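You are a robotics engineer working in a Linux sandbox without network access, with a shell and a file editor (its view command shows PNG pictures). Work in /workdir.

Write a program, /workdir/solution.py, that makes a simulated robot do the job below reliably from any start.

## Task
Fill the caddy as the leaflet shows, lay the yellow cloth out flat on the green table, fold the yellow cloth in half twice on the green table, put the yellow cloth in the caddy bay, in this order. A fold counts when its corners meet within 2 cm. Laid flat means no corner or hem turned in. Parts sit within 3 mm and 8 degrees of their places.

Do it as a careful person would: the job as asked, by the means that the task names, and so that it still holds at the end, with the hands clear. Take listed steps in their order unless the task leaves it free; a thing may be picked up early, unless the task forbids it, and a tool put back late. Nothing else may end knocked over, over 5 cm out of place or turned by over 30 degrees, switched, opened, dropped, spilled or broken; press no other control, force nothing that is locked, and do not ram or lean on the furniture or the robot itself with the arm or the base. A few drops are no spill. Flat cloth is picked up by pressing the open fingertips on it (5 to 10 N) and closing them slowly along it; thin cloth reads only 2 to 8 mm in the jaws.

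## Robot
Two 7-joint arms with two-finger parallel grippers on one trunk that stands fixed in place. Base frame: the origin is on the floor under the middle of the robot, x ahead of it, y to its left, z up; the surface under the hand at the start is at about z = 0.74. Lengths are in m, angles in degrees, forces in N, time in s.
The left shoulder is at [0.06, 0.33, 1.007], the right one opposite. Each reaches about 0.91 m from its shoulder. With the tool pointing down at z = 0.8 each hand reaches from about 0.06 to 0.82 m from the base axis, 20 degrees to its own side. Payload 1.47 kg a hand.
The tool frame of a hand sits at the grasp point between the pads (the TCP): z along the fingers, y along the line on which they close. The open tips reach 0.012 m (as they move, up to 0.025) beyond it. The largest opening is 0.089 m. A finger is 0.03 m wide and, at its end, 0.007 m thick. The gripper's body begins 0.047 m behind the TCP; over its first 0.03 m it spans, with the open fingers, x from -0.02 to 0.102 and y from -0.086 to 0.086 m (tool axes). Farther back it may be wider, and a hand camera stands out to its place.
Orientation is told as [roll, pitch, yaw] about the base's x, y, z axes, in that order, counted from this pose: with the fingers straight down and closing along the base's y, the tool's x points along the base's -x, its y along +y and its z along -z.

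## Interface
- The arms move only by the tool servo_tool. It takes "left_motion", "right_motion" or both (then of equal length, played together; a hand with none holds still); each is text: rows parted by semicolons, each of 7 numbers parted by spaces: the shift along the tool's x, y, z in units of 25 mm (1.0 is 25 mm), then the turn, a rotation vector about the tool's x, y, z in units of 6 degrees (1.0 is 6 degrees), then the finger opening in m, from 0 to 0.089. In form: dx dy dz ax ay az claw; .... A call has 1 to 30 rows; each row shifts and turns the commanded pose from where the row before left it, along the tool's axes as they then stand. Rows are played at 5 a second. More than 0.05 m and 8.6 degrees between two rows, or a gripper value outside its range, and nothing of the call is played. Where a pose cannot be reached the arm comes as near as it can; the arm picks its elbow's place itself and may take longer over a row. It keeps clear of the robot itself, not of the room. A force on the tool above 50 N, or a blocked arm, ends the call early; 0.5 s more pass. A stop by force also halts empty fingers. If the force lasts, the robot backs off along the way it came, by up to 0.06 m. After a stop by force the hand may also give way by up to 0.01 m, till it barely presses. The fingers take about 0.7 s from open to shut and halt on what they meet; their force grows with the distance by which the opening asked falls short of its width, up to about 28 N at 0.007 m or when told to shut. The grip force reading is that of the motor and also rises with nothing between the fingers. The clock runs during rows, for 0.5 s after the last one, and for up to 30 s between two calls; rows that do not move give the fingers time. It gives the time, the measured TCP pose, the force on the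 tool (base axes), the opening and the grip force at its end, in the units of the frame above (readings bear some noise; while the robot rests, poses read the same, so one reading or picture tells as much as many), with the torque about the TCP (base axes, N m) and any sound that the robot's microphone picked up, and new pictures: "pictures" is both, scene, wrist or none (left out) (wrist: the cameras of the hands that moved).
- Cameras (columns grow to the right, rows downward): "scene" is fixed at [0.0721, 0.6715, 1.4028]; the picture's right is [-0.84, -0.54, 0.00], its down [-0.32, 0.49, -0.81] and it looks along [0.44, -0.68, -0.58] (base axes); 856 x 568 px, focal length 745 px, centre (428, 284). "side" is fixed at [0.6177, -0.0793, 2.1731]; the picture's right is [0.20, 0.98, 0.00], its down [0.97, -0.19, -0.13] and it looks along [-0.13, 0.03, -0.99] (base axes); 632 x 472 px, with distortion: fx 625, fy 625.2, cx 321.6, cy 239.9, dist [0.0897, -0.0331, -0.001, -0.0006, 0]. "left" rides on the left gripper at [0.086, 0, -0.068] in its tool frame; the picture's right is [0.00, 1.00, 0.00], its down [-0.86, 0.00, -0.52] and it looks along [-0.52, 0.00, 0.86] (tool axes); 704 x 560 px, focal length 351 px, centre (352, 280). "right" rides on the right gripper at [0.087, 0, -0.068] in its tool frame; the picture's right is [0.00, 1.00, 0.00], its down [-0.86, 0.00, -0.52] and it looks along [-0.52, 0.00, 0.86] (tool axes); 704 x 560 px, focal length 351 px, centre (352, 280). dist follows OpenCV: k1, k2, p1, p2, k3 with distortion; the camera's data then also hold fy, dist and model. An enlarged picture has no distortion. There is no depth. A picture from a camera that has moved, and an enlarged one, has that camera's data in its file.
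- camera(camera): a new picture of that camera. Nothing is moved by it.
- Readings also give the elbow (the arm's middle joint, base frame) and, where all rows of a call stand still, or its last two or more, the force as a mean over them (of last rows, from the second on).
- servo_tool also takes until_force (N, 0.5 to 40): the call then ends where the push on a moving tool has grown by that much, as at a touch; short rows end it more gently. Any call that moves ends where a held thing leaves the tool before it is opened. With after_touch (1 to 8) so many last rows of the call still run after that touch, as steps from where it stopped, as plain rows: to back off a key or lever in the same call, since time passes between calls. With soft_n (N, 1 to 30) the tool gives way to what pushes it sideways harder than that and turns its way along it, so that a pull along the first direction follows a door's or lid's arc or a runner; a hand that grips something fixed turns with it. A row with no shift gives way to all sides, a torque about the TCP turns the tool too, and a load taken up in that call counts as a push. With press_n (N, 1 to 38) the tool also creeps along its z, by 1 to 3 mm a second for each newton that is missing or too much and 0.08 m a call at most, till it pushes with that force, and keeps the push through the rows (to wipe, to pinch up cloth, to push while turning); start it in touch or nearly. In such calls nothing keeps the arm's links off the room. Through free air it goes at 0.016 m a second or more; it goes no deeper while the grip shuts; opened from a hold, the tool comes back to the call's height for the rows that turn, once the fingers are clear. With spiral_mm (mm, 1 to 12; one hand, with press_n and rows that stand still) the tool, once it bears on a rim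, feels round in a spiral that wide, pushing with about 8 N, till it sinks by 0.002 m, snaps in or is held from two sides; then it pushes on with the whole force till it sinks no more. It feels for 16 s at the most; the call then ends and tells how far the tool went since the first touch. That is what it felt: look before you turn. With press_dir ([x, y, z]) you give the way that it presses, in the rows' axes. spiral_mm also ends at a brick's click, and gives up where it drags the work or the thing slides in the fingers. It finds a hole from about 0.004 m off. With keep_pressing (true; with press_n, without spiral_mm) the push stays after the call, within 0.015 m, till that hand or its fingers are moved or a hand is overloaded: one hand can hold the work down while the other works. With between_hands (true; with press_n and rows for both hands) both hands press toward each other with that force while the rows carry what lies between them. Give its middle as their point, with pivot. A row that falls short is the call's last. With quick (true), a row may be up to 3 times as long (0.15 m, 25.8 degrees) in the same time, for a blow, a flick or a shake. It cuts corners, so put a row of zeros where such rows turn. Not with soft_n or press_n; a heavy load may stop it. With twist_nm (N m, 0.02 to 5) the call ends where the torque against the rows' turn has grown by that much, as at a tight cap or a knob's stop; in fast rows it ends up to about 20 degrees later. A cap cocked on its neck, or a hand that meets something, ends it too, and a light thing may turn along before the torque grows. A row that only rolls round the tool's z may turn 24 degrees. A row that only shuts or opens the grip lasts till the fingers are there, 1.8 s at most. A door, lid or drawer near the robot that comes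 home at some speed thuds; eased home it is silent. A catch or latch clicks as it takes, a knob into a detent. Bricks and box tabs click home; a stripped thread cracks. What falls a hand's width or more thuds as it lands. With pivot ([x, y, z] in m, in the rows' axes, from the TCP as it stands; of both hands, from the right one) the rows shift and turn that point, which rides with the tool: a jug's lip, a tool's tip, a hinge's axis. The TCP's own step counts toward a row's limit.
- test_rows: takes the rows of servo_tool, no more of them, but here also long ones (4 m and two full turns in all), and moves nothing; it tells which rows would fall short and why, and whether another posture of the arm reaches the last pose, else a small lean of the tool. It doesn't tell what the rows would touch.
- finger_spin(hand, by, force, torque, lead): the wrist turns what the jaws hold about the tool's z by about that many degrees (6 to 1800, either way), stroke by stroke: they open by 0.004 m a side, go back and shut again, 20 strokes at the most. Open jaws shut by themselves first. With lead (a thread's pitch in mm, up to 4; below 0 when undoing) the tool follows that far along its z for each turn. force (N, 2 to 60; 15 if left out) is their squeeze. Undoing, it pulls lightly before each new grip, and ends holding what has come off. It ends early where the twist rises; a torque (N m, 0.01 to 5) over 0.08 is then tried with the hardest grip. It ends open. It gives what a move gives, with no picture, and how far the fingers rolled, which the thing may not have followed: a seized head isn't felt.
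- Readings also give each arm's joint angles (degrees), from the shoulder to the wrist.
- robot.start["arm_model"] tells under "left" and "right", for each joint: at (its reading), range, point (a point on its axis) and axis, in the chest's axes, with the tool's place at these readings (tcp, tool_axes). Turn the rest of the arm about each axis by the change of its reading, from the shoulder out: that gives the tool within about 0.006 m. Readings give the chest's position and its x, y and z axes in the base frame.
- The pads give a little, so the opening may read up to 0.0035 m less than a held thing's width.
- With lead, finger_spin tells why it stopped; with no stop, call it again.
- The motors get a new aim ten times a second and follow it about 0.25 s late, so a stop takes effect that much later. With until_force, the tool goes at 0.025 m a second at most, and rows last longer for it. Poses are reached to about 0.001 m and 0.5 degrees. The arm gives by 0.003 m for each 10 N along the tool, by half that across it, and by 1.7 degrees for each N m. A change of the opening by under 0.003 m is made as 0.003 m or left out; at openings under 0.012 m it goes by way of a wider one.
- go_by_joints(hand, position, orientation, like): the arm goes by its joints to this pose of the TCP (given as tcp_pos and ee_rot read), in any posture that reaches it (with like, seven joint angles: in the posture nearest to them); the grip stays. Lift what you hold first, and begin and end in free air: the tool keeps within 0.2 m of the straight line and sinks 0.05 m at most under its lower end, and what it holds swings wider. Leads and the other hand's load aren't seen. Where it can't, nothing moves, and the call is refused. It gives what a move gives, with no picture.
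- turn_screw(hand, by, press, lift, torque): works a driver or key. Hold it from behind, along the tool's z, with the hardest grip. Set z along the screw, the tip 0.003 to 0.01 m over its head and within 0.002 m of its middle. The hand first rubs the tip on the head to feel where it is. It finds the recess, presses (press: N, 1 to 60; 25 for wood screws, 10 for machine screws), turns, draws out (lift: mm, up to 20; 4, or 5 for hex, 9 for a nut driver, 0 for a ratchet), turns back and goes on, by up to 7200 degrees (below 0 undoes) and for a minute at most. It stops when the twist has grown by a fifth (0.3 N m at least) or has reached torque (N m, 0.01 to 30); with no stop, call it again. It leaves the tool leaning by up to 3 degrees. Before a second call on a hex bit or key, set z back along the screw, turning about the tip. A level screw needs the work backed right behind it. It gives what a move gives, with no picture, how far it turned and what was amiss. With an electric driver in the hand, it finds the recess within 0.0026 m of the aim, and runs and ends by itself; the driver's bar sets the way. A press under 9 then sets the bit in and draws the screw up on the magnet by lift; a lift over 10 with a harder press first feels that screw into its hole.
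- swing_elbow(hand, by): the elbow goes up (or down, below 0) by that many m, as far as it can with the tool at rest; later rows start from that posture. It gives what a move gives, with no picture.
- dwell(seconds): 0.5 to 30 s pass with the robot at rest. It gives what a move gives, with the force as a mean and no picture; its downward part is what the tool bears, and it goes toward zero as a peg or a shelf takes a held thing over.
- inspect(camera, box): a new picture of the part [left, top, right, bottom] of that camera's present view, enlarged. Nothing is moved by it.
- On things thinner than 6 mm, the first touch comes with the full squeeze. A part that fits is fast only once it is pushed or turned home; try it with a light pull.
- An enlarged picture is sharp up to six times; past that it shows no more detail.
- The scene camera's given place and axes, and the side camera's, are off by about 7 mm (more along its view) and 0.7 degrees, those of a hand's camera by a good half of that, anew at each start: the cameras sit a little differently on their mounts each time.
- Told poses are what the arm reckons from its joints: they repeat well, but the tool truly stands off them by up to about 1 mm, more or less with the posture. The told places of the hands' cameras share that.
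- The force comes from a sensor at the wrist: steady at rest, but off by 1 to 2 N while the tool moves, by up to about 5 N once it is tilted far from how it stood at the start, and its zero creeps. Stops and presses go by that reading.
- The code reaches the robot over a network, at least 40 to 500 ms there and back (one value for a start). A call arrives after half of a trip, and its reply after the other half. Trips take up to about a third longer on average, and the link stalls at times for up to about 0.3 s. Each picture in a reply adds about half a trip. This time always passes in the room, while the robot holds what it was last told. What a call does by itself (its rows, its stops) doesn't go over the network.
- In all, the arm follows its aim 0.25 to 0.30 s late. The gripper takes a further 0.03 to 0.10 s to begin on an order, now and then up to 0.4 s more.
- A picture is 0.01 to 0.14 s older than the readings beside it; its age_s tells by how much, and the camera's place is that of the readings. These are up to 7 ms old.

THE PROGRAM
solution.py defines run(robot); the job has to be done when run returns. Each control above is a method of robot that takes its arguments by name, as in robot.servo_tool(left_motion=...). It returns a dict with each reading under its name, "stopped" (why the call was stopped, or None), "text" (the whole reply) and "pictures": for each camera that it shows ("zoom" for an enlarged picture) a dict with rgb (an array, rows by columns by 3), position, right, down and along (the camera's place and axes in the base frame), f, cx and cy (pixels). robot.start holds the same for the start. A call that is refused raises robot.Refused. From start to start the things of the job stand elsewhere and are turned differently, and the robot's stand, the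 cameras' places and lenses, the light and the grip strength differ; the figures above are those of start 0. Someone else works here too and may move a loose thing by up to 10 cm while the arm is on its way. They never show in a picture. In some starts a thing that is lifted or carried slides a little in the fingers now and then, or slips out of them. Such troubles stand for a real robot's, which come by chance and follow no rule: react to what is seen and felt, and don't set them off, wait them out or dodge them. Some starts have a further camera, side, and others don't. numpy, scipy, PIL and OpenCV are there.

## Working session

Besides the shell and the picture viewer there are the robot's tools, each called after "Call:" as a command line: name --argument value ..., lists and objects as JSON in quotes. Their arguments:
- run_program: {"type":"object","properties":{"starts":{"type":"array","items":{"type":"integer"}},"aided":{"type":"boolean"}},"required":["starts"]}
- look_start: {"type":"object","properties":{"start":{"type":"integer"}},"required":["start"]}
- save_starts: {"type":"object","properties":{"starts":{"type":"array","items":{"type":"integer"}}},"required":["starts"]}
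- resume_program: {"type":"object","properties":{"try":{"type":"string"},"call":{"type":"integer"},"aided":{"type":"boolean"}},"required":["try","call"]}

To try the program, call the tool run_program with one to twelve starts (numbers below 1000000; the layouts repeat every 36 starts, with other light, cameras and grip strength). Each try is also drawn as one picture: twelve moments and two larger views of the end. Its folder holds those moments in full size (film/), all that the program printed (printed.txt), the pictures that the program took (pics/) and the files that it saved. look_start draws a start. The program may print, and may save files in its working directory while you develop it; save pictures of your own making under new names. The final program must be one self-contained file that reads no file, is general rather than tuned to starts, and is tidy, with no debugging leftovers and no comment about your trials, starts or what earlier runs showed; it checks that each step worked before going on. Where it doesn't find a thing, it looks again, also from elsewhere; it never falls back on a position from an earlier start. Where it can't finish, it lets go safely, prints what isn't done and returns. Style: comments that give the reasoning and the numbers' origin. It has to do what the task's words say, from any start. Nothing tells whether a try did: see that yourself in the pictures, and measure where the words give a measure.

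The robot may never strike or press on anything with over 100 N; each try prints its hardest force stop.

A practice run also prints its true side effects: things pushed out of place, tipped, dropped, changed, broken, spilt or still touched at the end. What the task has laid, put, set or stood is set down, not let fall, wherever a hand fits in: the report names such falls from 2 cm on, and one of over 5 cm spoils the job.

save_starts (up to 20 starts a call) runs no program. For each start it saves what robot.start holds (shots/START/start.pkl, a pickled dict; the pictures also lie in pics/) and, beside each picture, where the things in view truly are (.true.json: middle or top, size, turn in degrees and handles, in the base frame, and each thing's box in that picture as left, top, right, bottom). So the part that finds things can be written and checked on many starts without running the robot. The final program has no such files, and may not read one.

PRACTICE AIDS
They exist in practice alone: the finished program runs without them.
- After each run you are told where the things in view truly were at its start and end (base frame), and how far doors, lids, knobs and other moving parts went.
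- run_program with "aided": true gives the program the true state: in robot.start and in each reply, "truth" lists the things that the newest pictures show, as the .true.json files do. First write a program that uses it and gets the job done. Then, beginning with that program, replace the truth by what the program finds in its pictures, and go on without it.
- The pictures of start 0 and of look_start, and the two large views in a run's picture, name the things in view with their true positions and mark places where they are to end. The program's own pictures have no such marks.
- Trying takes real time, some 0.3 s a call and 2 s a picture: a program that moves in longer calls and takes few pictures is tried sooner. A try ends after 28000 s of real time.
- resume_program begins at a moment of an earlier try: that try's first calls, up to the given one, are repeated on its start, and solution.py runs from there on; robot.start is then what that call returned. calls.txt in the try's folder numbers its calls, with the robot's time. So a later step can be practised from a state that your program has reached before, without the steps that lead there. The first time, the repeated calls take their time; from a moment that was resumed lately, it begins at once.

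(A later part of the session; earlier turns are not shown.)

Call:
run_program --starts '[2,6,14,16,18,20,21,22,28,29,31,1]' --aided true

```text
start 2: the program ran to its end; ended at 905 s after 485 calls; force stops 0; side effects: shine cloth is still touched; picture: runs/049_start2/film.png
truly, at the start (base frame, m): black cream jar middle [0.367, -0.265, 0.765], turned 18.0 degrees; brown cream jar middle [0.514, -0.305, 0.765], turned 97.0 degrees; red cream jar middle [0.658, -0.263, 0.765], turned 54.0 degrees; round dauber middle [0.448, -0.36, 0.775], turned -120.0 degrees; small cleaner bottle middle [0.388, -0.186, 0.796], turned -15.0 degrees; proofing spray can middle [0.64, -0.188, 0.801], turned 159.0 degrees; suede rubber pack middle [0.633, -0.384, 0.77], turned -20.0 degrees; lace pack middle [0.519, -0.23, 0.776], turned 81.0 degrees; yellow cloth middle [0.561, 0.349, 0.76], its own corners [[0.613, 0.41, 0.759], [0.606, 0.337, 0.743], [0.629, 0.33, 0.774], [0.449, 0.409, 0.741]], 23% lying open; green table top [0.67, 0.13, 0.74], turned -90.0 degrees; caddy bay top [0.472, -0.01, 0.746], turned -90.0 degrees; wooden caddy middle [0.53, -0.01, 0.758], turned -90.0 degrees
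truly, at the end (base frame, m): black cream jar middle [0.367, -0.265, 0.765], turned 18.0 degrees; brown cream jar middle [0.514, -0.305, 0.765], turned 97.0 degrees; red cream jar middle [0.658, -0.263, 0.765], turned 54.0 degrees; round dauber middle [0.448, -0.36, 0.775], turned -120.0 degrees; small cleaner bottle middle [0.388, -0.186, 0.796], turned -15.0 degrees; proofing spray can middle [0.64, -0.188, 0.801], turned 159.0 degrees; suede rubber pack middle [0.633, -0.384, 0.77], turned -20.0 degrees; lace pack middle [0.519, -0.23, 0.776], turned 81.0 degrees; yellow cloth middle [0.446, 0.575, 0.742], its own corners [[0.595, 0.646, 0.741], [0.59, 0.645, 0.75], [0.297, 0.642, 0.735], [0.302, 0.641, 0.732]], 51% lying open; green table top [0.67, 0.13, 0.74], turned -90.0 degrees; caddy bay top [0.473, -0.01, 0.746], turned -90.0 degrees
23 43 47 98 s99 i99 F1 2/12 (8) F1 5/11 (8) w2.9 F2 15 (15) t-0.5 F2 14 (14) w4.8 BAY 20 (17) t0.0 BAY 19 (17) | 26 49 56 58 97 s98 i98 F1 2/11 (5) F1 4/11 (6) time

start 6: the program ran to its end; ended at 901 s after 534 calls; force stops 0; side effects: none; picture: runs/049_start6/film.png
truly, at the start (base frame, m): black cream jar middle [0.418, -0.271, 0.765], turned 148.0 degrees; brown cream jar middle [0.678, -0.32, 0.765], turned -176.0 degrees; red cream jar middle [0.332, -0.266, 0.765], turned 14.0 degrees; round dauber middle [0.433, -0.364, 0.775], turned 174.0 degrees; small cleaner bottle middle [0.49, -0.225, 0.796], turned 109.0 degrees; proofing spray can middle [0.497, -0.42, 0.801], turned 29.0 degrees; suede rubber pack middle [0.715, -0.374, 0.77], turned -177.0 degrees; lace pack middle [0.56, -0.242, 0.776], turned -108.0 degrees; yellow cloth middle [0.539, 0.249, 0.762], its own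 corners [[0.585, 0.314, 0.755], [0.585, 0.235, 0.742], [0.622, 0.224, 0.76], [0.417, 0.285, 0.741]], 20% lying open; green table top [0.67, 0.08, 0.74], turned -90.0 degrees; caddy bay top [0.472, -0.06, 0.746], turned -90.0 degrees; wooden caddy middle [0.53, -0.06, 0.758], turned -90.0 degrees; leaflet middle [0.848, -0.035, 0.873], turned -84.0 degrees
truly, at the end (base frame, m): black cream jar middle [0.418, -0.271, 0.765], turned 148.0 degrees; brown cream jar middle [0.678, -0.32, 0.765], turned -176.0 degrees; red cream jar middle [0.332, -0.266, 0.765], turned 14.0 degrees; round dauber middle [0.433, -0.364, 0.775], turned 174.0 degrees; small cleaner bottle middle [0.49, -0.225, 0.796], turned 109.0 degrees; proofing spray can middle [0.497, -0.42, 0.801], turned 29.0 degrees; suede rubber pack middle [0.715, -0.374, 0.77], turned -177.0 degrees; lace pack middle [0.56, -0.242, 0.776], turned -108.0 degrees; yellow cloth middle [0.457, 0.282, 0.742], its own corners [[0.389, 0.131, 0.741], [0.391, 0.138, 0.753], [0.388, 0.432, 0.751], [0.387, 0.43, 0.741]], 52% lying open; green table top [0.67, 0.08, 0.74], turned -90.0 degrees; caddy bay top [0.472, -0.06, 0.746], turned -90.0 degrees
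20 38 71 96 s99 i98 F1 3/9 (4) F1 3/9 (4) w2.8 F2 18 (9) t-0.1 F2 16 (9) w5.3 BAY 17 (3) t-0.5 BAY 13 (9) | 27 42 51 74 61 98 97 s99 i98 time

start 14: the program ran to its end; ended at 901 s after 549 calls; force stops 0; side effects: none; picture: runs/049_start14/film.png
truly, at the start (base frame, m): black cream jar middle [0.661, -0.271, 0.765], turned -38.0 degrees; brown cream jar middle [0.631, -0.355, 0.765], turned -106.0 degrees; red cream jar middle [0.378, -0.352, 0.765], turned 23.0 degrees; round dauber middle [0.471, -0.246, 0.775], turned -168.0 degrees; small cleaner bottle middle [0.373, -0.243, 0.796], turned -170.0 degrees; proofing spray can middle [0.726, -0.138, 0.801], turned -99.0 degrees; suede rubber pack middle [0.566, -0.211, 0.77], turned 170.0 degrees; lace pack middle [0.468, -0.309, 0.776], turned -11.0 degrees; yellow cloth middle [0.538, 0.337, 0.759], its own corners [[0.616, 0.367, 0.744], [0.564, 0.304, 0.741], [0.577, 0.262, 0.744], [0.477, 0.453, 0.741]], 21% lying open; green table top [0.67, 0.13, 0.74], turned -90.0 degrees; caddy bay top [0.472, -0.01, 0.746], turned -90.0 degrees; wooden caddy middle [0.53, -0.01, 0.758], turned -90.0 degrees
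truly, at the end (base frame, m): black cream jar middle [0.661, -0.271, 0.765], turned -38.0 degrees; brown cream jar middle [0.631, -0.355, 0.765], turned -106.0 degrees; red cream jar middle [0.378, -0.352, 0.765], turned 23.0 degrees; round dauber middle [0.471, -0.246, 0.775], turned -168.0 degrees; small cleaner bottle middle [0.373, -0.243, 0.796], turned -170.0 degrees; proofing spray can middle [0.726, -0.138, 0.801], turned -99.0 degrees; suede rubber pack middle [0.566, -0.211, 0.77], turned 170.0 degrees; lace pack middle [0.468, -0.309, 0.776], turned -11.0 degrees; yellow cloth middle [0.522, 0.317, 0.742], its own corners [[0.365, 0.452, 0.748], [0.655, 0.478, 0.75], [0.679, 0.182, 0.753], [0.393, 0.16, 0.75]], 100% lying open; green table top [0.67, 0.13, 0.74], turned -90.0 degrees; caddy bay top [0.473, -0.01, 0.746], turned -90.0 degrees; wooden caddy middle [0.53, -0.01, 0.758], turned -90.0 degrees
21 42 96 s98 98 s99 i99 F1 4/11 (3) F1 5/11 (3) w12.7 F2 20 (20) t0.7 F2 21 (21) w4.3 BAY 20 (7) t1.3 BAY 18 (18) | 27 41 51 88 s99 i99 F1 7/24 (23) TROUBLE untidy1 | 50 97 s100 time

start 16: the program ran to its end; ended at 903 s after 469 calls; force stops 0; side effects: none; picture: runs/049_start16/film.png
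truly, at the start (base frame, m): black cream jar middle [0.62, -0.311, 0.765], turned 138.0 degrees; brown cream jar middle [0.313, -0.379, 0.765], turned -138.0 degrees; red cream jar middle [0.526, -0.342, 0.765], turned 27.0 degrees; round dauber middle [0.496, -0.411, 0.775], turned 161.0 degrees; small cleaner bottle middle [0.62, -0.107, 0.796], turned -67.0 degrees; proofing spray can middle [0.348, -0.241, 0.801], turned -41.0 degrees; suede rubber pack middle [0.577, -0.187, 0.77], turned -162.0 degrees; lace pack middle [0.463, -0.207, 0.776], turned -102.0 degrees; yellow cloth middle [0.432, 0.283, 0.761], its own corners [[0.475, 0.357, 0.751], [0.493, 0.262, 0.741], [0.501, 0.239, 0.754], [0.307, 0.302, 0.741]], 22% lying open; green table top [0.57, 0.13, 0.74], turned -90.0 degrees; caddy bay top [0.372, -0.01, 0.746], turned -90.0 degrees; wooden caddy middle [0.43, -0.01, 0.758], turned -90.0 degrees; leaflet middle [0.762, -0.034, 0.873], turned -90.0 degrees
truly, at the end (base frame, m): black cream jar middle [0.62, -0.311, 0.765], turned 138.0 degrees; brown cream jar middle [0.313, -0.379, 0.765], turned -138.0 degrees; red cream jar middle [0.526, -0.342, 0.765], turned 27.0 degrees; round dauber middle [0.496, -0.411, 0.775], turned 161.0 degrees; small cleaner bottle middle [0.62, -0.107, 0.796], turned -67.0 degrees; proofing spray can middle [0.348, -0.241, 0.801], turned -41.0 degrees; suede rubber pack middle [0.577, -0.187, 0.77], turned -162.0 degrees; lace pack middle [0.463, -0.207, 0.776], turned -102.0 degrees; yellow cloth middle [0.45, 0.339, 0.743], its own corners [[0.314, 0.493, 0.743], [0.304, 0.2, 0.741], [0.588, 0.191, 0.759], [0.549, 0.436, 0.746]], 92% lying open; green table top [0.57, 0.13, 0.74], turned -90.0 degrees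; caddy bay top [0.372, -0.01, 0.746], turned -90.0 degrees; wooden caddy middle [0.43, -0.01, 0.758], turned -90.0 degrees
22 38 49 93 s96 i96 F1 7/10 (5) F1 7/9 (4) w8.8 F2 92 (92) TROUBLE untidy2 | 29 30 34 41 47 45 83 s84 85 s90 time

start 18: the program ran to its end; ended at 901 s after 472 calls; force stops 0; side effects: none; picture: runs/049_start18/film.png
truly, at the start (base frame, m): black cream jar middle [0.702, -0.314, 0.765], turned -52.0 degrees; brown cream jar middle [0.448, -0.282, 0.765], turned -150.0 degrees; red cream jar middle [0.782, -0.307, 0.765], turned -115.0 degrees; round dauber middle [0.542, -0.376, 0.775], turned 40.0 degrees; small cleaner bottle middle [0.52, -0.282, 0.796], turned 10.0 degrees; proofing spray can middle [0.713, -0.434, 0.801], turned -7.0 degrees; suede rubber pack middle [0.634, -0.413, 0.77], turned 62.0 degrees; lace pack middle [0.581, -0.524, 0.776], turned -21.0 degrees; yellow cloth middle [0.629, 0.224, 0.759], its own corners [[0.699, 0.254, 0.765], [0.668, 0.183, 0.741], [0.684, 0.146, 0.741], [0.577, 0.329, 0.741]], 22% lying open; green table top [0.72, 0.03, 0.74], turned -90.0 degrees; caddy bay top [0.522, -0.11, 0.746], turned -90.0 degrees; wooden caddy middle [0.58, -0.11, 0.758], turned -90.0 degrees
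truly, at the end (base frame, m): black cream jar middle [0.702, -0.314, 0.765], turned -52.0 degrees; brown cream jar middle [0.448, -0.282, 0.765], turned -150.0 degrees; red cream jar middle [0.782, -0.307, 0.765], turned -115.0 degrees; round dauber middle [0.542, -0.376, 0.775], turned 40.0 degrees; small cleaner bottle middle [0.52, -0.282, 0.796], turned 10.0 degrees; proofing spray can middle [0.713, -0.434, 0.801], turned -7.0 degrees; suede rubber pack middle [0.634, -0.413, 0.77], turned 62.0 degrees; lace pack middle [0.581, -0.524, 0.776], turned -21.0 degrees; yellow cloth middle [0.575, 0.22, 0.742], its own corners [[0.44, 0.061, 0.741], [0.425, 0.354, 0.753], [0.709, 0.379, 0.748], [0.735, 0.087, 0.746]], 99% lying open; green table top [0.72, 0.03, 0.74], turned -90.0 degrees; caddy bay top [0.522, -0.11, 0.746], turned -90.0 degrees; wooden caddy middle [0.58, -0.11, 0.758], turned -90.0 degrees
22 47 71 100 s100 i100 F1 4/5 (4) F1 4/6 (5) w2.9 F2 17 (8) t-0.5 F2 16 (7) w6.5 BAY 21 (17) t0.2 BAY 21 (17) | 27 67 78 s82 s83 98 s99 time

start 20: the program ran to its end; ended at 901 s after 504 calls; force stops 0; side effects: none; picture: runs/049_start20/film.png
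truly, at the start (base frame, m): black cream jar middle [0.56, -0.352, 0.765], turned -9.0 degrees; brown cream jar middle [0.556, -0.503, 0.765], turned 106.0 degrees; red cream jar middle [0.459, -0.334, 0.765], turned -16.0 degrees; round dauber middle [0.417, -0.494, 0.775], turned 24.0 degrees; small cleaner bottle middle [0.706, -0.422, 0.796], turned -146.0 degrees; proofing spray can middle [0.489, -0.421, 0.801], turned 152.0 degrees; suede rubber pack middle [0.37, -0.326, 0.77], turned 30.0 degrees; lace pack middle [0.67, -0.355, 0.776], turned 176.0 degrees; yellow cloth middle [0.597, 0.209, 0.762], its own corners [[0.669, 0.246, 0.745], [0.637, 0.163, 0.742], [0.64, 0.132, 0.741], [0.518, 0.297, 0.763]], 20% lying open; green table top [0.67, -0.02, 0.74], turned -90.0 degrees; caddy bay top [0.472, -0.16, 0.746], turned -90.0 degrees; wooden caddy middle [0.53, -0.16, 0.758], turned -90.0 degrees
truly, at the end (base frame, m): black cream jar middle [0.56, -0.352, 0.765], turned -9.0 degrees; brown cream jar middle [0.556, -0.503, 0.765], turned 106.0 degrees; red cream jar middle [0.459, -0.334, 0.765], turned -16.0 degrees; round dauber middle [0.417, -0.494, 0.775], turned 24.0 degrees; small cleaner bottle middle [0.706, -0.422, 0.796], turned -146.0 degrees; proofing spray can middle [0.489, -0.421, 0.801], turned 152.0 degrees; suede rubber pack middle [0.37, -0.326, 0.77], turned 30.0 degrees; lace pack middle [0.67, -0.355, 0.776], turned 176.0 degrees; yellow cloth middle [0.507, 0.126, 0.742], its own corners [[0.35, 0.261, 0.742], [0.636, 0.273, 0.745], [0.666, -0.004, 0.744], [0.384, -0.022, 0.741]], 98% lying open; green table top [0.67, -0.02, 0.74], turned -90.0 degrees; caddy bay top [0.472, -0.16, 0.746], turned -90.0 degrees; wooden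 caddy middle [0.53, -0.16, 0.758], turned -90.0 degrees
20 35 69 97 s98 97 s97 85 s89 s99 s99 85 s97 s98 98 s98 ! the cloth is not in the  52 44 57 95 s98 time

start 21: the program ran to its end; ended at 902 s after 488 calls; force stops 0; side effects: none; picture: runs/049_start21/film.png
truly, at the start (base frame, m): black cream jar middle [0.358, -0.338, 0.765], turned -125.0 degrees; brown cream jar middle [0.554, -0.384, 0.765], turned -12.0 degrees; red cream jar middle [0.296, -0.463, 0.765], turned -158.0 degrees; round dauber middle [0.753, -0.36, 0.775], turned -110.0 degrees; small cleaner bottle middle [0.613, -0.528, 0.796], turned -141.0 degrees; proofing spray can middle [0.368, -0.494, 0.801], turned 60.0 degrees; suede rubber pack middle [0.566, -0.459, 0.77], turned 71.0 degrees; lace pack middle [0.652, -0.326, 0.776], turned 139.0 degrees; yellow cloth middle [0.539, 0.158, 0.762], its own corners [[0.617, 0.197, 0.756], [0.583, 0.12, 0.742], [0.593, 0.088, 0.741], [0.436, 0.241, 0.751]], 21% lying open; green table top [0.62, -0.02, 0.74], turned -90.0 degrees; caddy bay top [0.422, -0.16, 0.746], turned -90.0 degrees; wooden caddy middle [0.48, -0.16, 0.758], turned -90.0 degrees; leaflet middle [0.785, -0.07, 0.873], turned -95.0 degrees
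truly, at the end (base frame, m): black cream jar middle [0.358, -0.338, 0.765], turned -125.0 degrees; brown cream jar middle [0.554, -0.384, 0.765], turned -12.0 degrees; red cream jar middle [0.296, -0.463, 0.765], turned -158.0 degrees; round dauber middle [0.753, -0.36, 0.775], turned -110.0 degrees; small cleaner bottle middle [0.613, -0.528, 0.796], turned -141.0 degrees; proofing spray can middle [0.368, -0.494, 0.801], turned 60.0 degrees; suede rubber pack middle [0.566, -0.459, 0.77], turned 71.0 degrees; lace pack middle [0.652, -0.326, 0.776], turned 139.0 degrees; yellow cloth middle [0.524, 0.179, 0.744], its own corners [[0.665, 0.26, 0.747], [0.614, 0.044, 0.745], [0.38, 0.036, 0.741], [0.418, 0.31, 0.752]], 79% lying open; green table top [0.62, -0.02, 0.74], turned -90.0 degrees; caddy bay top [0.422, -0.16, 0.746], turned -90.0 degrees; leaflet middle [0.785, -0.07, 0.873], turned -95.0 degrees; wooden caddy middle [0.48, -0.16, 0.758], turned -90.0 degrees
21 40 72 98 s98 i100 F1 2/4 (4) F1 3/5 (4) w8.7 F2 219 (219) TROUBLE untidy2 | 34 52 54 59 59 58 59 40 46 50 79 s79 time

start 22: the program ran to its end; ended at 905 s after 461 calls; force stops 0; side effects: shine cloth is still touched; picture: runs/049_start22/film.png
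truly, at the start (base frame, m): black cream jar middle [0.585, -0.49, 0.765], turned -153.0 degrees; brown cream jar middle [0.725, -0.497, 0.765], turned 105.0 degrees; red cream jar middle [0.623, -0.572, 0.765], turned -126.0 degrees; round dauber middle [0.512, -0.527, 0.775], turned -57.0 degrees; small cleaner bottle middle [0.662, -0.658, 0.796], turned -3.0 degrees; proofing spray can middle [0.822, -0.448, 0.801], turned -92.0 degrees; suede rubber pack middle [0.603, -0.695, 0.77], turned -98.0 degrees; lace pack middle [0.547, -0.618, 0.776], turned 26.0 degrees; yellow cloth middle [0.606, 0.038, 0.762], its own corners [[0.681, 0.099, 0.759], [0.646, -0.002, 0.741], [0.658, -0.017, 0.748], [0.503, 0.117, 0.741]], 21% lying open; green table top [0.77, -0.17, 0.74], turned -90.0 degrees; caddy bay top [0.572, -0.31, 0.746], turned -90.0 degrees; wooden caddy middle [0.63, -0.31, 0.758], turned -90.0 degrees
truly, at the end (base frame, m): black cream jar middle [0.585, -0.49, 0.765], turned -153.0 degrees; brown cream jar middle [0.725, -0.497, 0.765], turned 105.0 degrees; red cream jar middle [0.623, -0.572, 0.765], turned -126.0 degrees; round dauber middle [0.512, -0.527, 0.775], turned -57.0 degrees; small cleaner bottle middle [0.662, -0.658, 0.796], turned -3.0 degrees; proofing spray can middle [0.822, -0.448, 0.801], turned -92.0 degrees; suede rubber pack middle [0.603, -0.695, 0.77], turned -98.0 degrees; lace pack middle [0.547, -0.618, 0.776], turned 26.0 degrees; yellow cloth middle [0.4, 0.023, 0.839], its own corners [[0.392, -0.125, 0.773], [0.423, -0.114, 0.783], [0.415, 0.168, 0.769], [0.404, 0.168, 0.768]], 12% lying open; green table top [0.77, -0.17, 0.74], turned -90.0 degrees; caddy bay top [0.572, -0.31, 0.746], turned -90.0 degrees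; wooden caddy middle [0.63, -0.31, 0.758], turned -90.0 degrees
21 45 68 97 s98 i99 F1 2/3 (2) F1 2/4 (2) w11.2 F2 24 (24) t0.6 F2 25 (25) TROUBLE a place for the cloth is out of reach | 28 25 39 47 70 60 72 97 s98 i97 time

start 28: the program ran to its end; ended at 653 s after 387 calls; force stops 2, the hardest at 60 N; side effects: none; picture: runs/049_start28/film.png
truly, at the start (base frame, m): black cream jar middle [0.617, -0.188, 0.765], turned -70.0 degrees; brown cream jar middle [0.48, -0.19, 0.765], turned 27.0 degrees; red cream jar middle [0.661, -0.342, 0.765], turned -143.0 degrees; round dauber middle [0.504, -0.377, 0.775], turned 161.0 degrees; small cleaner bottle middle [0.465, -0.433, 0.796], turned -75.0 degrees; proofing spray can middle [0.325, -0.372, 0.801], turned -11.0 degrees; suede rubber pack middle [0.4, -0.195, 0.77], turned 58.0 degrees; lace pack middle [0.329, -0.257, 0.776], turned 133.0 degrees; yellow cloth middle [0.484, 0.299, 0.761], its own corners [[0.561, 0.34, 0.77], [0.543, 0.253, 0.741], [0.541, 0.235, 0.756], [0.379, 0.374, 0.742]], 22% lying open; green table top [0.62, 0.13, 0.74], turned -90.0 degrees; caddy bay top [0.422, -0.01, 0.746], turned -90.0 degrees; wooden caddy middle [0.48, -0.01, 0.758], turned -90.0 degrees; leaflet middle [0.786, 0.097, 0.873], turned -92.0 degrees
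truly, at the end (base frame, m): black cream jar middle [0.617, -0.188, 0.765], turned -70.0 degrees; brown cream jar middle [0.48, -0.19, 0.765], turned 27.0 degrees; red cream jar middle [0.661, -0.342, 0.765], turned -143.0 degrees; round dauber middle [0.504, -0.377, 0.775], turned 161.0 degrees; small cleaner bottle middle [0.465, -0.433, 0.796], turned -75.0 degrees; proofing spray can middle [0.325, -0.372, 0.801], turned -11.0 degrees; suede rubber pack middle [0.4, -0.195, 0.77], turned 58.0 degrees; lace pack middle [0.329, -0.257, 0.776], turned 133.0 degrees; yellow cloth middle [0.417, -0.01, 0.75], its own corners [[0.488, -0.074, 0.747], [0.489, -0.076, 0.749], [0.488, -0.08, 0.75], [0.491, -0.058, 0.752]], 26% lying open; green table top [0.62, 0.13, 0.74], turned -90.0 degrees; caddy bay top [0.423, -0.01, 0.746], turned -90.0 degrees; wooden caddy middle [0.48, -0.01, 0.758], turned -90.0 degrees; leaflet middle [0.786, 0.097, 0.873], turned -92.0 degrees
22 42 59 ! the cloth is not in the  ! stopped (left hand): the ! stopped (left hand): the 20 27 30 49 71 97 s98 s98 i98 F1 5/6 (3) F1 4/6 (4) w2.7 F2 15 (14) t-0.5 F2 16 (15) w4.8 BAY 22 (22) t0.7 BAY 22 (22)

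start 29: the program ran to its end; ended at 822 s after 466 calls; force stops 0; side effects: none; picture: runs/049_start29/film.png
truly, at the start (base frame, m): black cream jar middle [0.779, -0.397, 0.765], turned 149.0 degrees; brown cream jar middle [0.521, -0.452, 0.765], turned -72.0 degrees; red cream jar middle [0.554, -0.534, 0.765], turned 7.0 degrees; round dauber middle [0.598, -0.386, 0.775], turned 52.0 degrees; small cleaner bottle middle [0.576, -0.606, 0.796], turned 82.0 degrees; proofing spray can middle [0.756, -0.494, 0.801], turned -158.0 degrees; suede rubber pack middle [0.425, -0.405, 0.77], turned 76.0 degrees; lace pack middle [0.358, -0.479, 0.776], turned 53.0 degrees; yellow cloth middle [0.538, 0.152, 0.761], its own corners [[0.639, 0.181, 0.761], [0.58, 0.102, 0.743], [0.574, 0.086, 0.741], [0.479, 0.257, 0.741]], 23% lying open; green table top [0.67, -0.07, 0.74], turned -90.0 degrees; caddy bay top [0.472, -0.21, 0.746], turned -90.0 degrees; wooden caddy middle [0.53, -0.21, 0.758], turned -90.0 degrees; leaflet middle [0.819, -0.128, 0.873], turned -89.0 degrees
truly, at the end (base frame, m): black cream jar middle [0.779, -0.397, 0.765], turned 149.0 degrees; brown cream jar middle [0.521, -0.452, 0.765], turned -72.0 degrees; red cream jar middle [0.554, -0.534, 0.765], turned 7.0 degrees; round dauber middle [0.598, -0.386, 0.775], turned 52.0 degrees; small cleaner bottle middle [0.576, -0.606, 0.796], turned 82.0 degrees; proofing spray can middle [0.756, -0.494, 0.801], turned -158.0 degrees; suede rubber pack middle [0.425, -0.405, 0.77], turned 76.0 degrees; lace pack middle [0.358, -0.479, 0.776], turned 53.0 degrees; yellow cloth middle [0.471, -0.208, 0.75], its own corners [[0.538, -0.279, 0.762], [0.54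, -0.272, 0.748], [0.538, -0.281, 0.747], [0.535, -0.257, 0.766]], 26% lying open; green table top [0.67, -0.07, 0.74], turned -90.0 degrees; caddy bay top [0.472, -0.21, 0.746], turned -90.0 degrees; wooden caddy middle [0.53, -0.21, 0.758], turned -90.0 degrees; leaflet middle [0.819, -0.128, 0.873], turned -89.0 degrees
23 51 81 s88 s91 s96 s96 86 s93 s93 99 s99 i99 F1 3/6 (6) F1 4/6 (6) w2.7 F2 25 (10) t0.2 F2 24 (24) w4.5 BAY 30 (24) t0.2 BAY 31 (24)

start 31: the program ran to its end; ended at 901 s after 499 calls; force stops 0; side effects: shine cloth is still touched; picture: runs/049_start31/film.png
truly, at the start (base frame, m): black cream jar middle [0.489, -0.364, 0.765], turned 157.0 degrees; brown cream jar middle [0.685, -0.467, 0.765], turned 156.0 degrees; red cream jar middle [0.732, -0.383, 0.765], turned 140.0 degrees; round dauber middle [0.459, -0.245, 0.775], turned -96.0 degrees; small cleaner bottle middle [0.721, -0.265, 0.796], turned -28.0 degrees; proofing spray can middle [0.621, -0.278, 0.801], turned 85.0 degrees; suede rubber pack middle [0.476, -0.304, 0.77], turned 164.0 degrees; lace pack middle [0.911, -0.292, 0.776], turned 176.0 degrees; yellow cloth middle [0.697, 0.337, 0.76], its own corners [[0.737, 0.412, 0.742], [0.731, 0.325, 0.741], [0.757, 0.302, 0.745], [0.569, 0.365, 0.741]], 20% lying open; green table top [0.77, 0.08, 0.74], turned -90.0 degrees; caddy bay top [0.572, -0.06, 0.746], turned -90.0 degrees; wooden caddy middle [0.63, -0.06, 0.758], turned -90.0 degrees
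truly, at the end (base frame, m): black cream jar middle [0.489, -0.364, 0.765], turned 157.0 degrees; brown cream jar middle [0.685, -0.467, 0.765], turned 156.0 degrees; red cream jar middle [0.732, -0.383, 0.765], turned 140.0 degrees; round dauber middle [0.459, -0.245, 0.775], turned -96.0 degrees; small cleaner bottle middle [0.721, -0.265, 0.796], turned -28.0 degrees; proofing spray can middle [0.621, -0.278, 0.801], turned 85.0 degrees; suede rubber pack middle [0.476, -0.304, 0.77], turned 164.0 degrees; lace pack middle [0.911, -0.292, 0.776], turned 176.0 degrees; yellow cloth middle [0.547, 0.542, 0.742], its own corners [[0.401, 0.61, 0.731], [0.404, 0.609, 0.732], [0.698, 0.61, 0.741], [0.693, 0.613, 0.741]], 52% lying open; green table top [0.77, 0.08, 0.74], turned -90.0 degrees; caddy bay top [0.572, -0.06, 0.746], turned -90.0 degrees
20 51 44 36 59 38 54 73 78 s86 s88 80 s85 s95 s96 99 s100 i99 F1 3/6 (6) F1 4/6 (6) time

start 1: the program ran to its end; ended at 903 s after 544 calls; force stops 0; side effects: shine cloth is still touched; picture: runs/049_start1/film.png
truly, at the start (base frame, m): black cream jar middle [0.573, -0.269, 0.765], turned -172.0 degrees; brown cream jar middle [0.263, -0.174, 0.765], turned 69.0 degrees; red cream jar middle [0.678, -0.154, 0.765], turned 44.0 degrees; round dauber middle [0.604, -0.112, 0.775], turned 142.0 degrees; small cleaner bottle middle [0.417, -0.19, 0.796], turned -79.0 degrees; proofing spray can middle [0.48, -0.108, 0.801], turned 58.0 degrees; suede rubber pack middle [0.312, -0.285, 0.77], turned -115.0 degrees; lace pack middle [0.336, -0.128, 0.776], turned -49.0 degrees; yellow cloth middle [0.51, 0.366, 0.76], its own corners [[0.557, 0.44, 0.741], [0.567, 0.345, 0.741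], [0.588, 0.327, 0.741], [0.411, 0.407, 0.741]], 21% lying open; green table top [0.57, 0.23, 0.74], turned -90.0 degrees; caddy bay top [0.373, 0.09, 0.746], turned -90.0 degrees; wooden caddy middle [0.43, 0.09, 0.758], turned -90.0 degrees; leaflet middle [0.763, 0.126, 0.873], turned -92.0 degrees
truly, at the end (base frame, m): black cream jar middle [0.573, -0.269, 0.765], turned -172.0 degrees; brown cream jar middle [0.263, -0.174, 0.765], turned 69.0 degrees; red cream jar middle [0.678, -0.154, 0.765], turned 44.0 degrees; round dauber middle [0.604, -0.112, 0.775], turned 142.0 degrees; small cleaner bottle middle [0.417, -0.19, 0.796], turned -79.0 degrees; proofing spray can middle [0.48, -0.108, 0.801], turned 58.0 degrees; suede rubber pack middle [0.312, -0.285, 0.77], turned -115.0 degrees; lace pack middle [0.336, -0.128, 0.776], turned -49.0 degrees; yellow cloth middle [0.37, 0.09, 0.754], its own corners [[0.419, 0.05, 0.802], [0.429, 0.057, 0.795], [0.423, 0.05, 0.801], [0.425, 0.053, 0.798]], 25% lying open; green table top [0.57, 0.23, 0.74], turned -90.0 degrees; caddy bay top [0.373, 0.09, 0.746], turned -90.0 degrees; wooden caddy middle [0.43, 0.09, 0.758], turned -90.0 degrees; leaflet middle [0.763, 0.126, 0.873], turned -92.0 degrees
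21 49 80 s75 94 s97 s98 i98 53 54 90 s88 87 s94 s95 100 i100 F1 6/10 (8) F1 7/9 (7) w2.5 F2 12 (12) t-0.7 F2 11 (11) w4.7 time
```

```bash
cd /workdir; for d in runs/049_*; do echo "== $d"; grep -E "^STATE (F1|F2|BAY)|^  C " $d/log.txt | cut -c1-250 | sed 's/STATE //; s/True //'; done | awk '!(/^F1/ && (n++%2==0))' | head -120
```

```text
== runs/049_start1
F1 0.0429 0.0095 [0.2957 0.1447 0.297  0.1455] 3d [0.0071 0.0087] 2d [0.0071 0.0063] [[0.316, 0.266, 0.747], [0.31, 0.268, 0.741], [0.284, 0.565, 0.744], [0.285, 0.558, 0.744]]
  C shut 295(295) [[0.206, 0.656, 0.759], [0.204, 0.66, 0.75], [0.499, 0.666, 0.744], [0.492, 0.666, 0.744]] w 0.0025
  C laid 27(13) [[0.499, 0.657, 0.768], [0.493, 0.663, 0.762], [0.505, 0.667, 0.744], [0.5, 0.667, 0.745]] w 0.0025
F2 0.0218 0.0035 [0.1507 0.1465 0.1451 0.1487] 3d [0.012] 2d [0.012] [[0.508, 0.659, 0.744], [0.498, 0.664, 0.747], [0.505, 0.667, 0.743], [0.499, 0.667, 0.744]]
F2 0.0218 0.0034 [0.1511 0.1463 0.1451 0.1486] 3d [0.0114] 2d [0.0112] [[0.508, 0.659, 0.744], [0.498, 0.664, 0.746], [0.505, 0.667, 0.743], [0.5, 0.667, 0.744]]
  C shut 13(12) [[0.192, 0.513, 0.764], [0.189, 0.503, 0.761], [0.187, 0.507, 0.76], [0.187, 0.502, 0.759]] w 0.0047
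  C up 13(13) [[0.326, 0.455, 0.973], [0.323, 0.445, 0.97], [0.321, 0.448, 0.974], [0.32, 0.444, 0.972]] w 0.0043
  C hang 14(13) [[0.249, 0.211, 0.972], [0.258, 0.221, 0.969], [0.253, 0.213, 0.974], [0.255, 0.216, 0.972]] w 0.0043
== runs/049_start14
F1 0.0431 0.0020 [0.2909 0.1472 0.297  0.1458] 3d [0.005 0.011] 2d [0.003 0.001] [[0.387, 0.484, 0.752], [0.387, 0.483, 0.741], [0.386, 0.186, 0.741], [0.386, 0.189, 0.745]]
  C shut 299(299) [[0.594, 0.643, 0.751], [0.593, 0.644, 0.741], [0.295, 0.637, 0.749], [0.299, 0.636, 0.753]] w 0.0127
  C laid 47(30) [[0.597, 0.643, 0.746], [0.595, 0.643, 0.741], [0.568, 0.637, 0.779], [0.575, 0.639, 0.775]] w 0.0125
F2 0.0229 0.0048 [0.1473 0.1539 0.1465 0.1584] 3d [0.0204] 2d [0.0204] [[0.597, 0.644, 0.744], [0.595, 0.643, 0.741], [0.607, 0.643, 0.751], [0.615, 0.639, 0.742]]
F2 0.0229 0.0049 [0.1477 0.1524 0.1465 0.1589] 3d [0.0214] 2d [0.0214] [[0.597, 0.645, 0.743], [0.595, 0.644, 0.741], [0.609, 0.644, 0.749], [0.616, 0.64, 0.741]]
  C shut 27(23) [[0.297, 0.477, 0.751], [0.301, 0.472, 0.747], [0.293, 0.486, 0.76], [0.295, 0.494, 0.761]] w 0.0043
  C up 27(21) [[0.42, 0.422, 0.959], [0.419, 0.419, 0.952], [0.425, 0.429, 0.967], [0.427, 0.438, 0.969]] w 0.0041
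  C hang 23(17) [[0.355, 0.126, 0.959], [0.354, 0.125, 0.952], [0.349, 0.123, 0.967], [0.343, 0.114, 0.969]] w 0.0041
  C laid 23(11) [[0.528, -0.044, 0.769], [0.525, -0.044, 0.764], [0.528, -0.045, 0.78], [0.52, -0.051, 0.785]] w 0.0041
BAY 0.0224 0.0057 [0.1476 0.148  0.1545 0.1493] 3d [0.0203] 2d [0.0071] [[0.54, -0.061, 0.761], [0.539, -0.069, 0.747], [0.538, -0.062, 0.766], [0.534, -0.078, 0.76]]
BAY 0.0226 0.0058 [0.1475 0.15   0.1554 0.1487] 3d [0.0185] 2d [0.0184] [[0.543, -0.063, 0.756], [0.54, -0.07, 0.747], [0.541, -0.064, 0.76], [0.536, -0.08, 0.754]]
== runs/049_start16
F1 0.0428 0.0066 [0.2973 0.1449 0.292  0.1463] 3d [0.0073 0.0105] 2d [0.0022 0.0054] [[0.288, 0.475, 0.748], [0.287, 0.477, 0.741], [0.287, 0.181, 0.746], [0.292, 0.183, 0.755]]
  C shut 288(286) [[0.489, 0.666, 0.747], [0.492, 0.667, 0.741], [0.206, 0.661, 0.758], [0.206, 0.656, 0.771]] w 0.0088
  C laid 89(89) [[0.498, 0.664, 0.748], [0.501, 0.665, 0.741], [0.413, 0.68, 0.744], [0.486, 0.663, 0.773]] w 0.0020
F2 0.0249 0.0132 [0.1696 0.131  0.1442 0.1993] 3d [0.092] 2d [0.092] [[0.498, 0.665, 0.745], [0.501, 0.665, 0.741], [0.413, 0.68, 0.744], [0.503, 0.661, 0.742]]
== runs/049_start18
F1 0.0429 0.0024 [0.2966 0.1458 0.2934 0.1451] 3d [0.0037 0.0049] 2d [0.0032 0.0045] [[0.438, 0.375, 0.741], [0.436, 0.371, 0.743], [0.443, 0.074, 0.743], [0.444, 0.077, 0.741]]
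  C shut 297(297) [[0.647, 0.601, 0.741], [0.642, 0.603, 0.743], [0.35, 0.601, 0.758], [0.351, 0.594, 0.745]] w 0.0029
  C laid 34(20) [[0.65, 0.601, 0.741], [0.646, 0.602, 0.744], [0.641, 0.605, 0.768], [0.63, 0.6, 0.768]] w 0.0029
F2 0.0224 0.0042 [0.147  0.1499 0.1477 0.1542] 3d [0.017] 2d [0.0081] [[0.65, 0.601, 0.741], [0.646, 0.602, 0.743], [0.655, 0.605, 0.749], [0.642, 0.602, 0.756]]
F2 0.0225 0.0042 [0.1474 0.1495 0.1494 0.1538] 3d [0.0158] 2d [0.0073] [[0.651, 0.601, 0.741], [0.647, 0.602, 0.743], [0.655, 0.605, 0.748], [0.644, 0.603, 0.755]]
  C shut 10(7) [[0.345, 0.465, 0.753], [0.343, 0.462, 0.753], [0.34, 0.468, 0.761], [0.341, 0.461, 0.758]] w 0.0065
  C up 9(6) [[0.471, 0.409, 0.962], [0.471, 0.406, 0.963], [0.473, 0.41, 0.971], [0.472, 0.404, 0.966]] w 0.0051
  C hang 12(12) [[0.392, 0.011, 0.963], [0.393, 0.013, 0.963], [0.391, 0.013, 0.971], [0.398, 0.021, 0.966]] w 0.0051
  C laid 14(14) [[0.563, -0.153, 0.779], [0.565, -0.151, 0.777], [0.566, -0.149, 0.786], [0.574, -0.145, 0.776]] w 0.0055
BAY 0.0224 0.0049 [0.146  0.1531 0.15   0.1497] 3d [0.0215] 2d [0.0171] [[0.577, -0.182, 0.747], [0.577, -0.178, 0.75], [0.579, -0.18, 0.757], [0.579, -0.165, 0.76]]
BAY 0.0224 0.0050 [0.1455 0.1532 0.1507 0.1497] 3d [0.0215] 2d [0.0171] [[0.578, -0.182, 0.747], [0.577, -0.177, 0.75], [0.579, -0.18, 0.756], [0.58, -0.165, 0.76]]
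== runs/049_start2
F1 0.0428 0.0061 [0.2978 0.1465 0.2912 0.1444] 3d [0.0024 0.012 ] 2d [0.0022 0.008 ] [[0.389, 0.487, 0.741], [0.389, 0.479, 0.75], [0.389, 0.187, 0.742], [0.388, 0.189, 0.741]]
  C shut 298(298) [[0.598, 0.646, 0.741], [0.59, 0.646, 0.749], [0.3, 0.642, 0.754], [0.303, 0.638, 0.748]] w 0.0029
  C laid 58(44) [[0.602, 0.646, 0.741], [0.594, 0.646, 0.75], [0.6, 0.644, 0.768], [0.561, 0.629, 0.779]] w 0.0029
F2 0.0222 0.0037 [0.1471 0.1492 0.1471 0.1532] 3d [0.0153] 2d [0.015] [[0.601, 0.646, 0.741], [0.595, 0.647, 0.748], [0.607, 0.647, 0.749], [0.592, 0.647, 0.752]]
F2 0.0222 0.0031 [0.1473 0.1491 0.1465 0.1532] 3d [0.0143] 2d [0.014] [[0.602, 0.647, 0.741], [0.596, 0.648, 0.746], [0.608, 0.648, 0.747], [0.594, 0.648, 0.75]]
  C shut 12(9) [[0.292, 0.481, 0.755], [0.29, 0.477, 0.756], [0.288, 0.486, 0.764], [0.289, 0.478, 0.76]] w 0.0048
  C up 12(9) [[0.422, 0.423, 0.962], [0.422, 0.419, 0.962], [0.425, 0.427, 0.971], [0.424, 0.42, 0.965]] w 0.0045
  C hang 13(12) [[0.347, 0.122, 0.967], [0.352, 0.127, 0.967], [0.344, 0.121, 0.975], [0.352, 0.13, 0.97]] w 0.0045
  C laid 13(11) [[0.524, -0.047, 0.78], [0.53, -0.043, 0.778], [0.526, -0.047, 0.789], [0.532, -0.04, 0.78]] w 0.0045
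BAY 0.0221 0.0047 [0.144  0.1483 0.154  0.1483] 3d [0.0199] 2d [0.0173] [[0.538, -0.073, 0.747], [0.541, -0.065, 0.753], [0.542, -0.07, 0.755], [0.541, -0.056, 0.757]]
BAY 0.0220 0.0046 [0.1441 0.1472 0.1541 0.1486] 3d [0.0195] 2d [0.0173] [[0.539, -0.073, 0.747], [0.542, -0.065, 0.752], [0.542, -0.07, 0.754], [0.542, -0.056, 0.756]]
F1 0.0433 0.0067 [0.2984 0.1467 0.2939 0.1459] 3d [0.002  0.0112] 2d [0.     0.0051] [[0.387, 0.482, 0.741], [0.388, 0.477, 0.751], [0.393, 0.184, 0.743], [0.393, 0.184, 0.741]]
== runs/049_start20
== runs/049_start21
F1 0.0430 0.0023 [0.2945 0.1481 0.2932 0.1445] 3d [0.0024 0.0037] 2d [0.0014 0.0036] [[0.339, 0.33, 0.745], [0.342, 0.328, 0.746], [0.338, 0.032, 0.749], [0.339, 0.031, 0.747]]
  C shut 294(293) [[0.543, 0.612, 0.743], [0.54, 0.609, 0.746], [0.251, 0.607, 0.767], [0.25, 0.601, 0.761]] w 0.0087
  C laid 217(217) [[0.547, 0.612, 0.743], [0.545, 0.609, 0.746], [0.54, 0.61, 0.77], [0.332, 0.641, 0.731]] w 0.0085
F2 0.0291 0.0285 [0.1868 0.1492 0.1437 0.2596] 3d [0.2193] 2d [0.2188] [[0.547, 0.612, 0.743], [0.545, 0.61, 0.745], [0.552, 0.607, 0.745], [0.336, 0.642, 0.73]]
== runs/049_start22
F1 0.0428 0.0036 [0.293  0.1468 0.2914 0.1464] 3d [0.0022 0.003 ] 2d [0.001  0.0022] [[0.489, -0.125, 0.741], [0.488, 0.173, 0.741], [0.487, 0.173, 0.743], [0.488, -0.123, 0.743]]
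  C shut 295(294) [[0.397, 0.454, 0.761], [0.691, 0.465, 0.741], [0.689, 0.465, 0.743], [0.401, 0.458, 0.772]] w 0.0112
  C laid 51(22) [[0.672, 0.453, 0.787], [0.691, 0.465, 0.741], [0.689, 0.465, 0.743], [0.691, 0.458, 0.786]] w 0.0112
F2 0.0228 0.0030 [0.1491 0.1525 0.1457 0.1578] 3d [0.024] 2d [0.024] [[0.709, 0.462, 0.754], [0.691, 0.465, 0.741], [0.689, 0.465, 0.742], [0.713, 0.464, 0.741]]
F2 0.0228 0.0028 [0.1488 0.153  0.1459 0.158 ] 3d [0.025] 2d [0.025] [[0.709, 0.462, 0.753], [0.691, 0.465, 0.741], [0.689, 0.466, 0.742], [0.714, 0.465, 0.741]]
== runs/049_start28
F1 0.0426 0.0036 [0.295  0.1464 0.2925 0.1436] 3d [0.0052 0.0059] 2d [0.0014 0.0032] [[0.338, 0.479, 0.741], [0.339, 0.476, 0.746], [0.339, 0.183, 0.746], [0.34, 0.184, 0.741]]
  C shut 292(292) [[0.546, 0.665, 0.741], [0.543, 0.664, 0.747], [0.256, 0.666, 0.764], [0.254, 0.661, 0.753]] w 0.0027
  C laid 26(11) [[0.549, 0.665, 0.741], [0.547, 0.664, 0.747], [0.55, 0.665, 0.767], [0.539, 0.663, 0.76]] w 0.0027
F2 0.0224 0.0070 [0.1483 0.1507 0.1451 0.1555] 3d [0.0153] 2d [0.014] [[0.549, 0.665, 0.741], [0.547, 0.664, 0.743], [0.556, 0.665, 0.741], [0.542, 0.666, 0.747]]
F2 0.0227 0.0061 [0.1487 0.1509 0.1467 0.1569] 3d [0.0163] 2d [0.0151] [[0.549, 0.666, 0.741], [0.547, 0.665, 0.743], [0.557, 0.666, 0.741], [0.542, 0.668, 0.747]]
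  C shut 13(12) [[0.247, 0.486, 0.751], [0.246, 0.487, 0.753], [0.243, 0.495, 0.76], [0.243, 0.483, 0.755]] w 0.0048
  C up 13(13) [[0.371, 0.43, 0.96], [0.372, 0.43, 0.961], [0.376, 0.438, 0.965], [0.372, 0.426, 0.963]] w 0.0041
  C hang 17(17) [[0.302, 0.115, 0.96], [0.301, 0.116, 0.961], [0.295, 0.112, 0.967], [0.307, 0.124, 0.963]] w 0.0041
  C laid 16(13) [[0.474, -0.053, 0.774], [0.474, -0.052, 0.775], [0.472, -0.053, 0.783], [0.483, -0.046, 0.773]] w 0.0044
BAY 0.0225 0.0061 [0.1436 0.1504 0.1575 0.1497] 3d [0.0224] 2d [0.0224] [[0.488, -0.074, 0.747], [0.488, -0.075, 0.75], [0.487, -0.08, 0.751], [0.491, -0.058, 0.753]]
BAY 0.0225 0.0063 [0.1433 0.1507 0.1582 0.1497] 3d [0.0223] 2d [0.0222] [[0.488, -0.074, 0.747], [0.489, -0.076, 0.749], [0.488, -0.08, 0.75], [0.491, -0.058, 0.752]]
== runs/049_start29
F1 0.0433 0.0038 [0.2975 0.1481 0.2922 0.1456] 3d [0.003  0.0064] 2d [0.003  0.0061] [[0.387, -0.018, 0.741], [0.391, 0.277, 0.743], [0.392, 0.283, 0.741], [0.387, -0.015, 0.741]]
  C shut 295(294) [[0.302, 0.56, 0.767], [0.591, 0.563, 0.743], [0.596, 0.563, 0.741], [0.304, 0.553, 0.749]] w 0.0027
  C laid 43(22) [[0.581, 0.561, 0.78], [0.593, 0.563, 0.743], [0.598, 0.562, 0.741], [0.576, 0.559, 0.773]] w 0.0032
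F2 0.0227 0.0063 [0.1486 0.1497 0.1475 0.1576] 3d [0.0253] 2d [0.0104] [[0.604, 0.56, 0.762], [0.593, 0.563, 0.743], [0.598, 0.562, 0.741], [0.588, 0.559, 0.764]]
F2 0.0229 0.0055 [0.1482 0.1483 0.1498 0.16  ] 3d [0.0238] 2d [0.0238] [[0.607, 0.562, 0.758], [0.594, 0.563, 0.743], [0.598, 0.563, 0.741], [0.584, 0.556, 0.757]]
  C shut 17(14) [[0.294, 0.493, 0.762], [0.297, 0.479, 0.753], [0.298, 0.482, 0.753], [0.298, 0.48, 0.756]] w 0.0045
  C up 16(12) [[0.426, 0.435, 0.972], [0.422, 0.424, 0.961], [0.422, 0.426, 0.961], [0.424, 0.425, 0.961]] w 0.0040
  C hang 19(15) [[0.34, -0.091, 0.972], [0.348, -0.082, 0.962], [0.345, -0.086, 0.962], [0.349, -0.079, 0.961]] w 0.0040
  C laid 19(9) [[0.514, -0.243, 0.789], [0.52, -0.243, 0.774], [0.517, -0.245, 0.777], [0.523, -0.24, 0.773]] w 0.0040
BAY 0.0215 0.0051 [0.1448 0.1458 0.1493 0.1461] 3d [0.0296] 2d [0.0242] [[0.537, -0.278, 0.766], [0.539, -0.272, 0.749], [0.537, -0.281, 0.748], [0.534, -0.257, 0.765]]
BAY 0.0215 0.0045 [0.144  0.1462 0.1502 0.1467] 3d [0.0308] 2d [0.0242] [[0.538, -0.279, 0.762], [0.54, -0.272, 0.748], [0.538, -0.281, 0.747], [0.535, -0.257, 0.766]]
== runs/049_start31
F1 0.0432 0.0046 [0.2977 0.1456 0.2953 0.1456] 3d [0.0033 0.0058] 2d [0.0032 0.0058] [[0.493, 0.129, 0.742], [0.494, 0.132, 0.741], [0.49, 0.43, 0.741], [0.487, 0.425, 0.741]]
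== runs/049_start6
F1 0.0431 0.0026 [0.294  0.1482 0.2921 0.1462] 3d [0.0028 0.0092] 2d [0.002  0.0045] [[0.387, 0.432, 0.743], [0.387, 0.43, 0.741], [0.389, 0.132, 0.741], [0.387, 0.136, 0.749]]
  C shut 297(297) [[0.595, 0.636, 0.743], [0.593, 0.636, 0.741], [0.298, 0.627, 0.751], [0.308, 0.634, 0.768]] w 0.0028
  C laid 33(9) [[0.596, 0.636, 0.743], [0.594, 0.636, 0.741], [0.589, 0.63, 0.773], [0.594, 0.633, 0.772]] w 0.0028
F2 0.0224 0.0020 [0.1496 0.1499 0.1438 0.1552] 3d [0.0183] 2d [0.0089] [[0.596, 0.636, 0.743], [0.594, 0.636, 0.741], [0.602, 0.632, 0.757], [0.608, 0.635, 0.741]]
F2 0.0224 0.0026 [0.1492 0.1494 0.1444 0.1555] 3d [0.0158] 2d [0.0089] [[0.596, 0.637, 0.743], [0.595, 0.637, 0.741], [0.603, 0.633, 0.754], [0.608, 0.635, 0.741]]
  C shut 17(13) [[0.294, 0.471, 0.755], [0.298, 0.469, 0.751], [0.294, 0.477, 0.762], [0.294, 0.481, 0.763]] w 0.0053
  C up 16(12) [[0.423, 0.414, 0.966], [0.422, 0.413, 0.961], [0.427, 0.419, 0.971], [0.428, 0.423, 0.972]] w 0.0044
  C hang 12(5) [[0.351, 0.071, 0.967], [0.352, 0.071, 0.961], [0.35, 0.073, 0.971], [0.347, 0.069, 0.972]] w 0.0044
  C laid 13(4) [[0.525, -0.099, 0.779], [0.524, -0.099, 0.774], [0.528, -0.097, 0.784], [0.525, -0.1, 0.787]] w 0.0044
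BAY 0.0221 0.0054 [0.147  0.1417 0.1532 0.1533] 3d [0.0173] 2d [0.003] [[0.54, -0.123, 0.749], [0.539, -0.12, 0.747], [0.539, -0.117, 0.764], [0.539, -0.127, 0.751]]
BAY 0.0222 0.0051 [0.1469 0.1422 0.1539 0.1532] 3d [0.0135] 2d [0.009] [[0.54, -0.124, 0.749], [0.54, -0.12, 0.747], [0.54, -0.119, 0.76], [0.54, -0.128, 0.75]]
```

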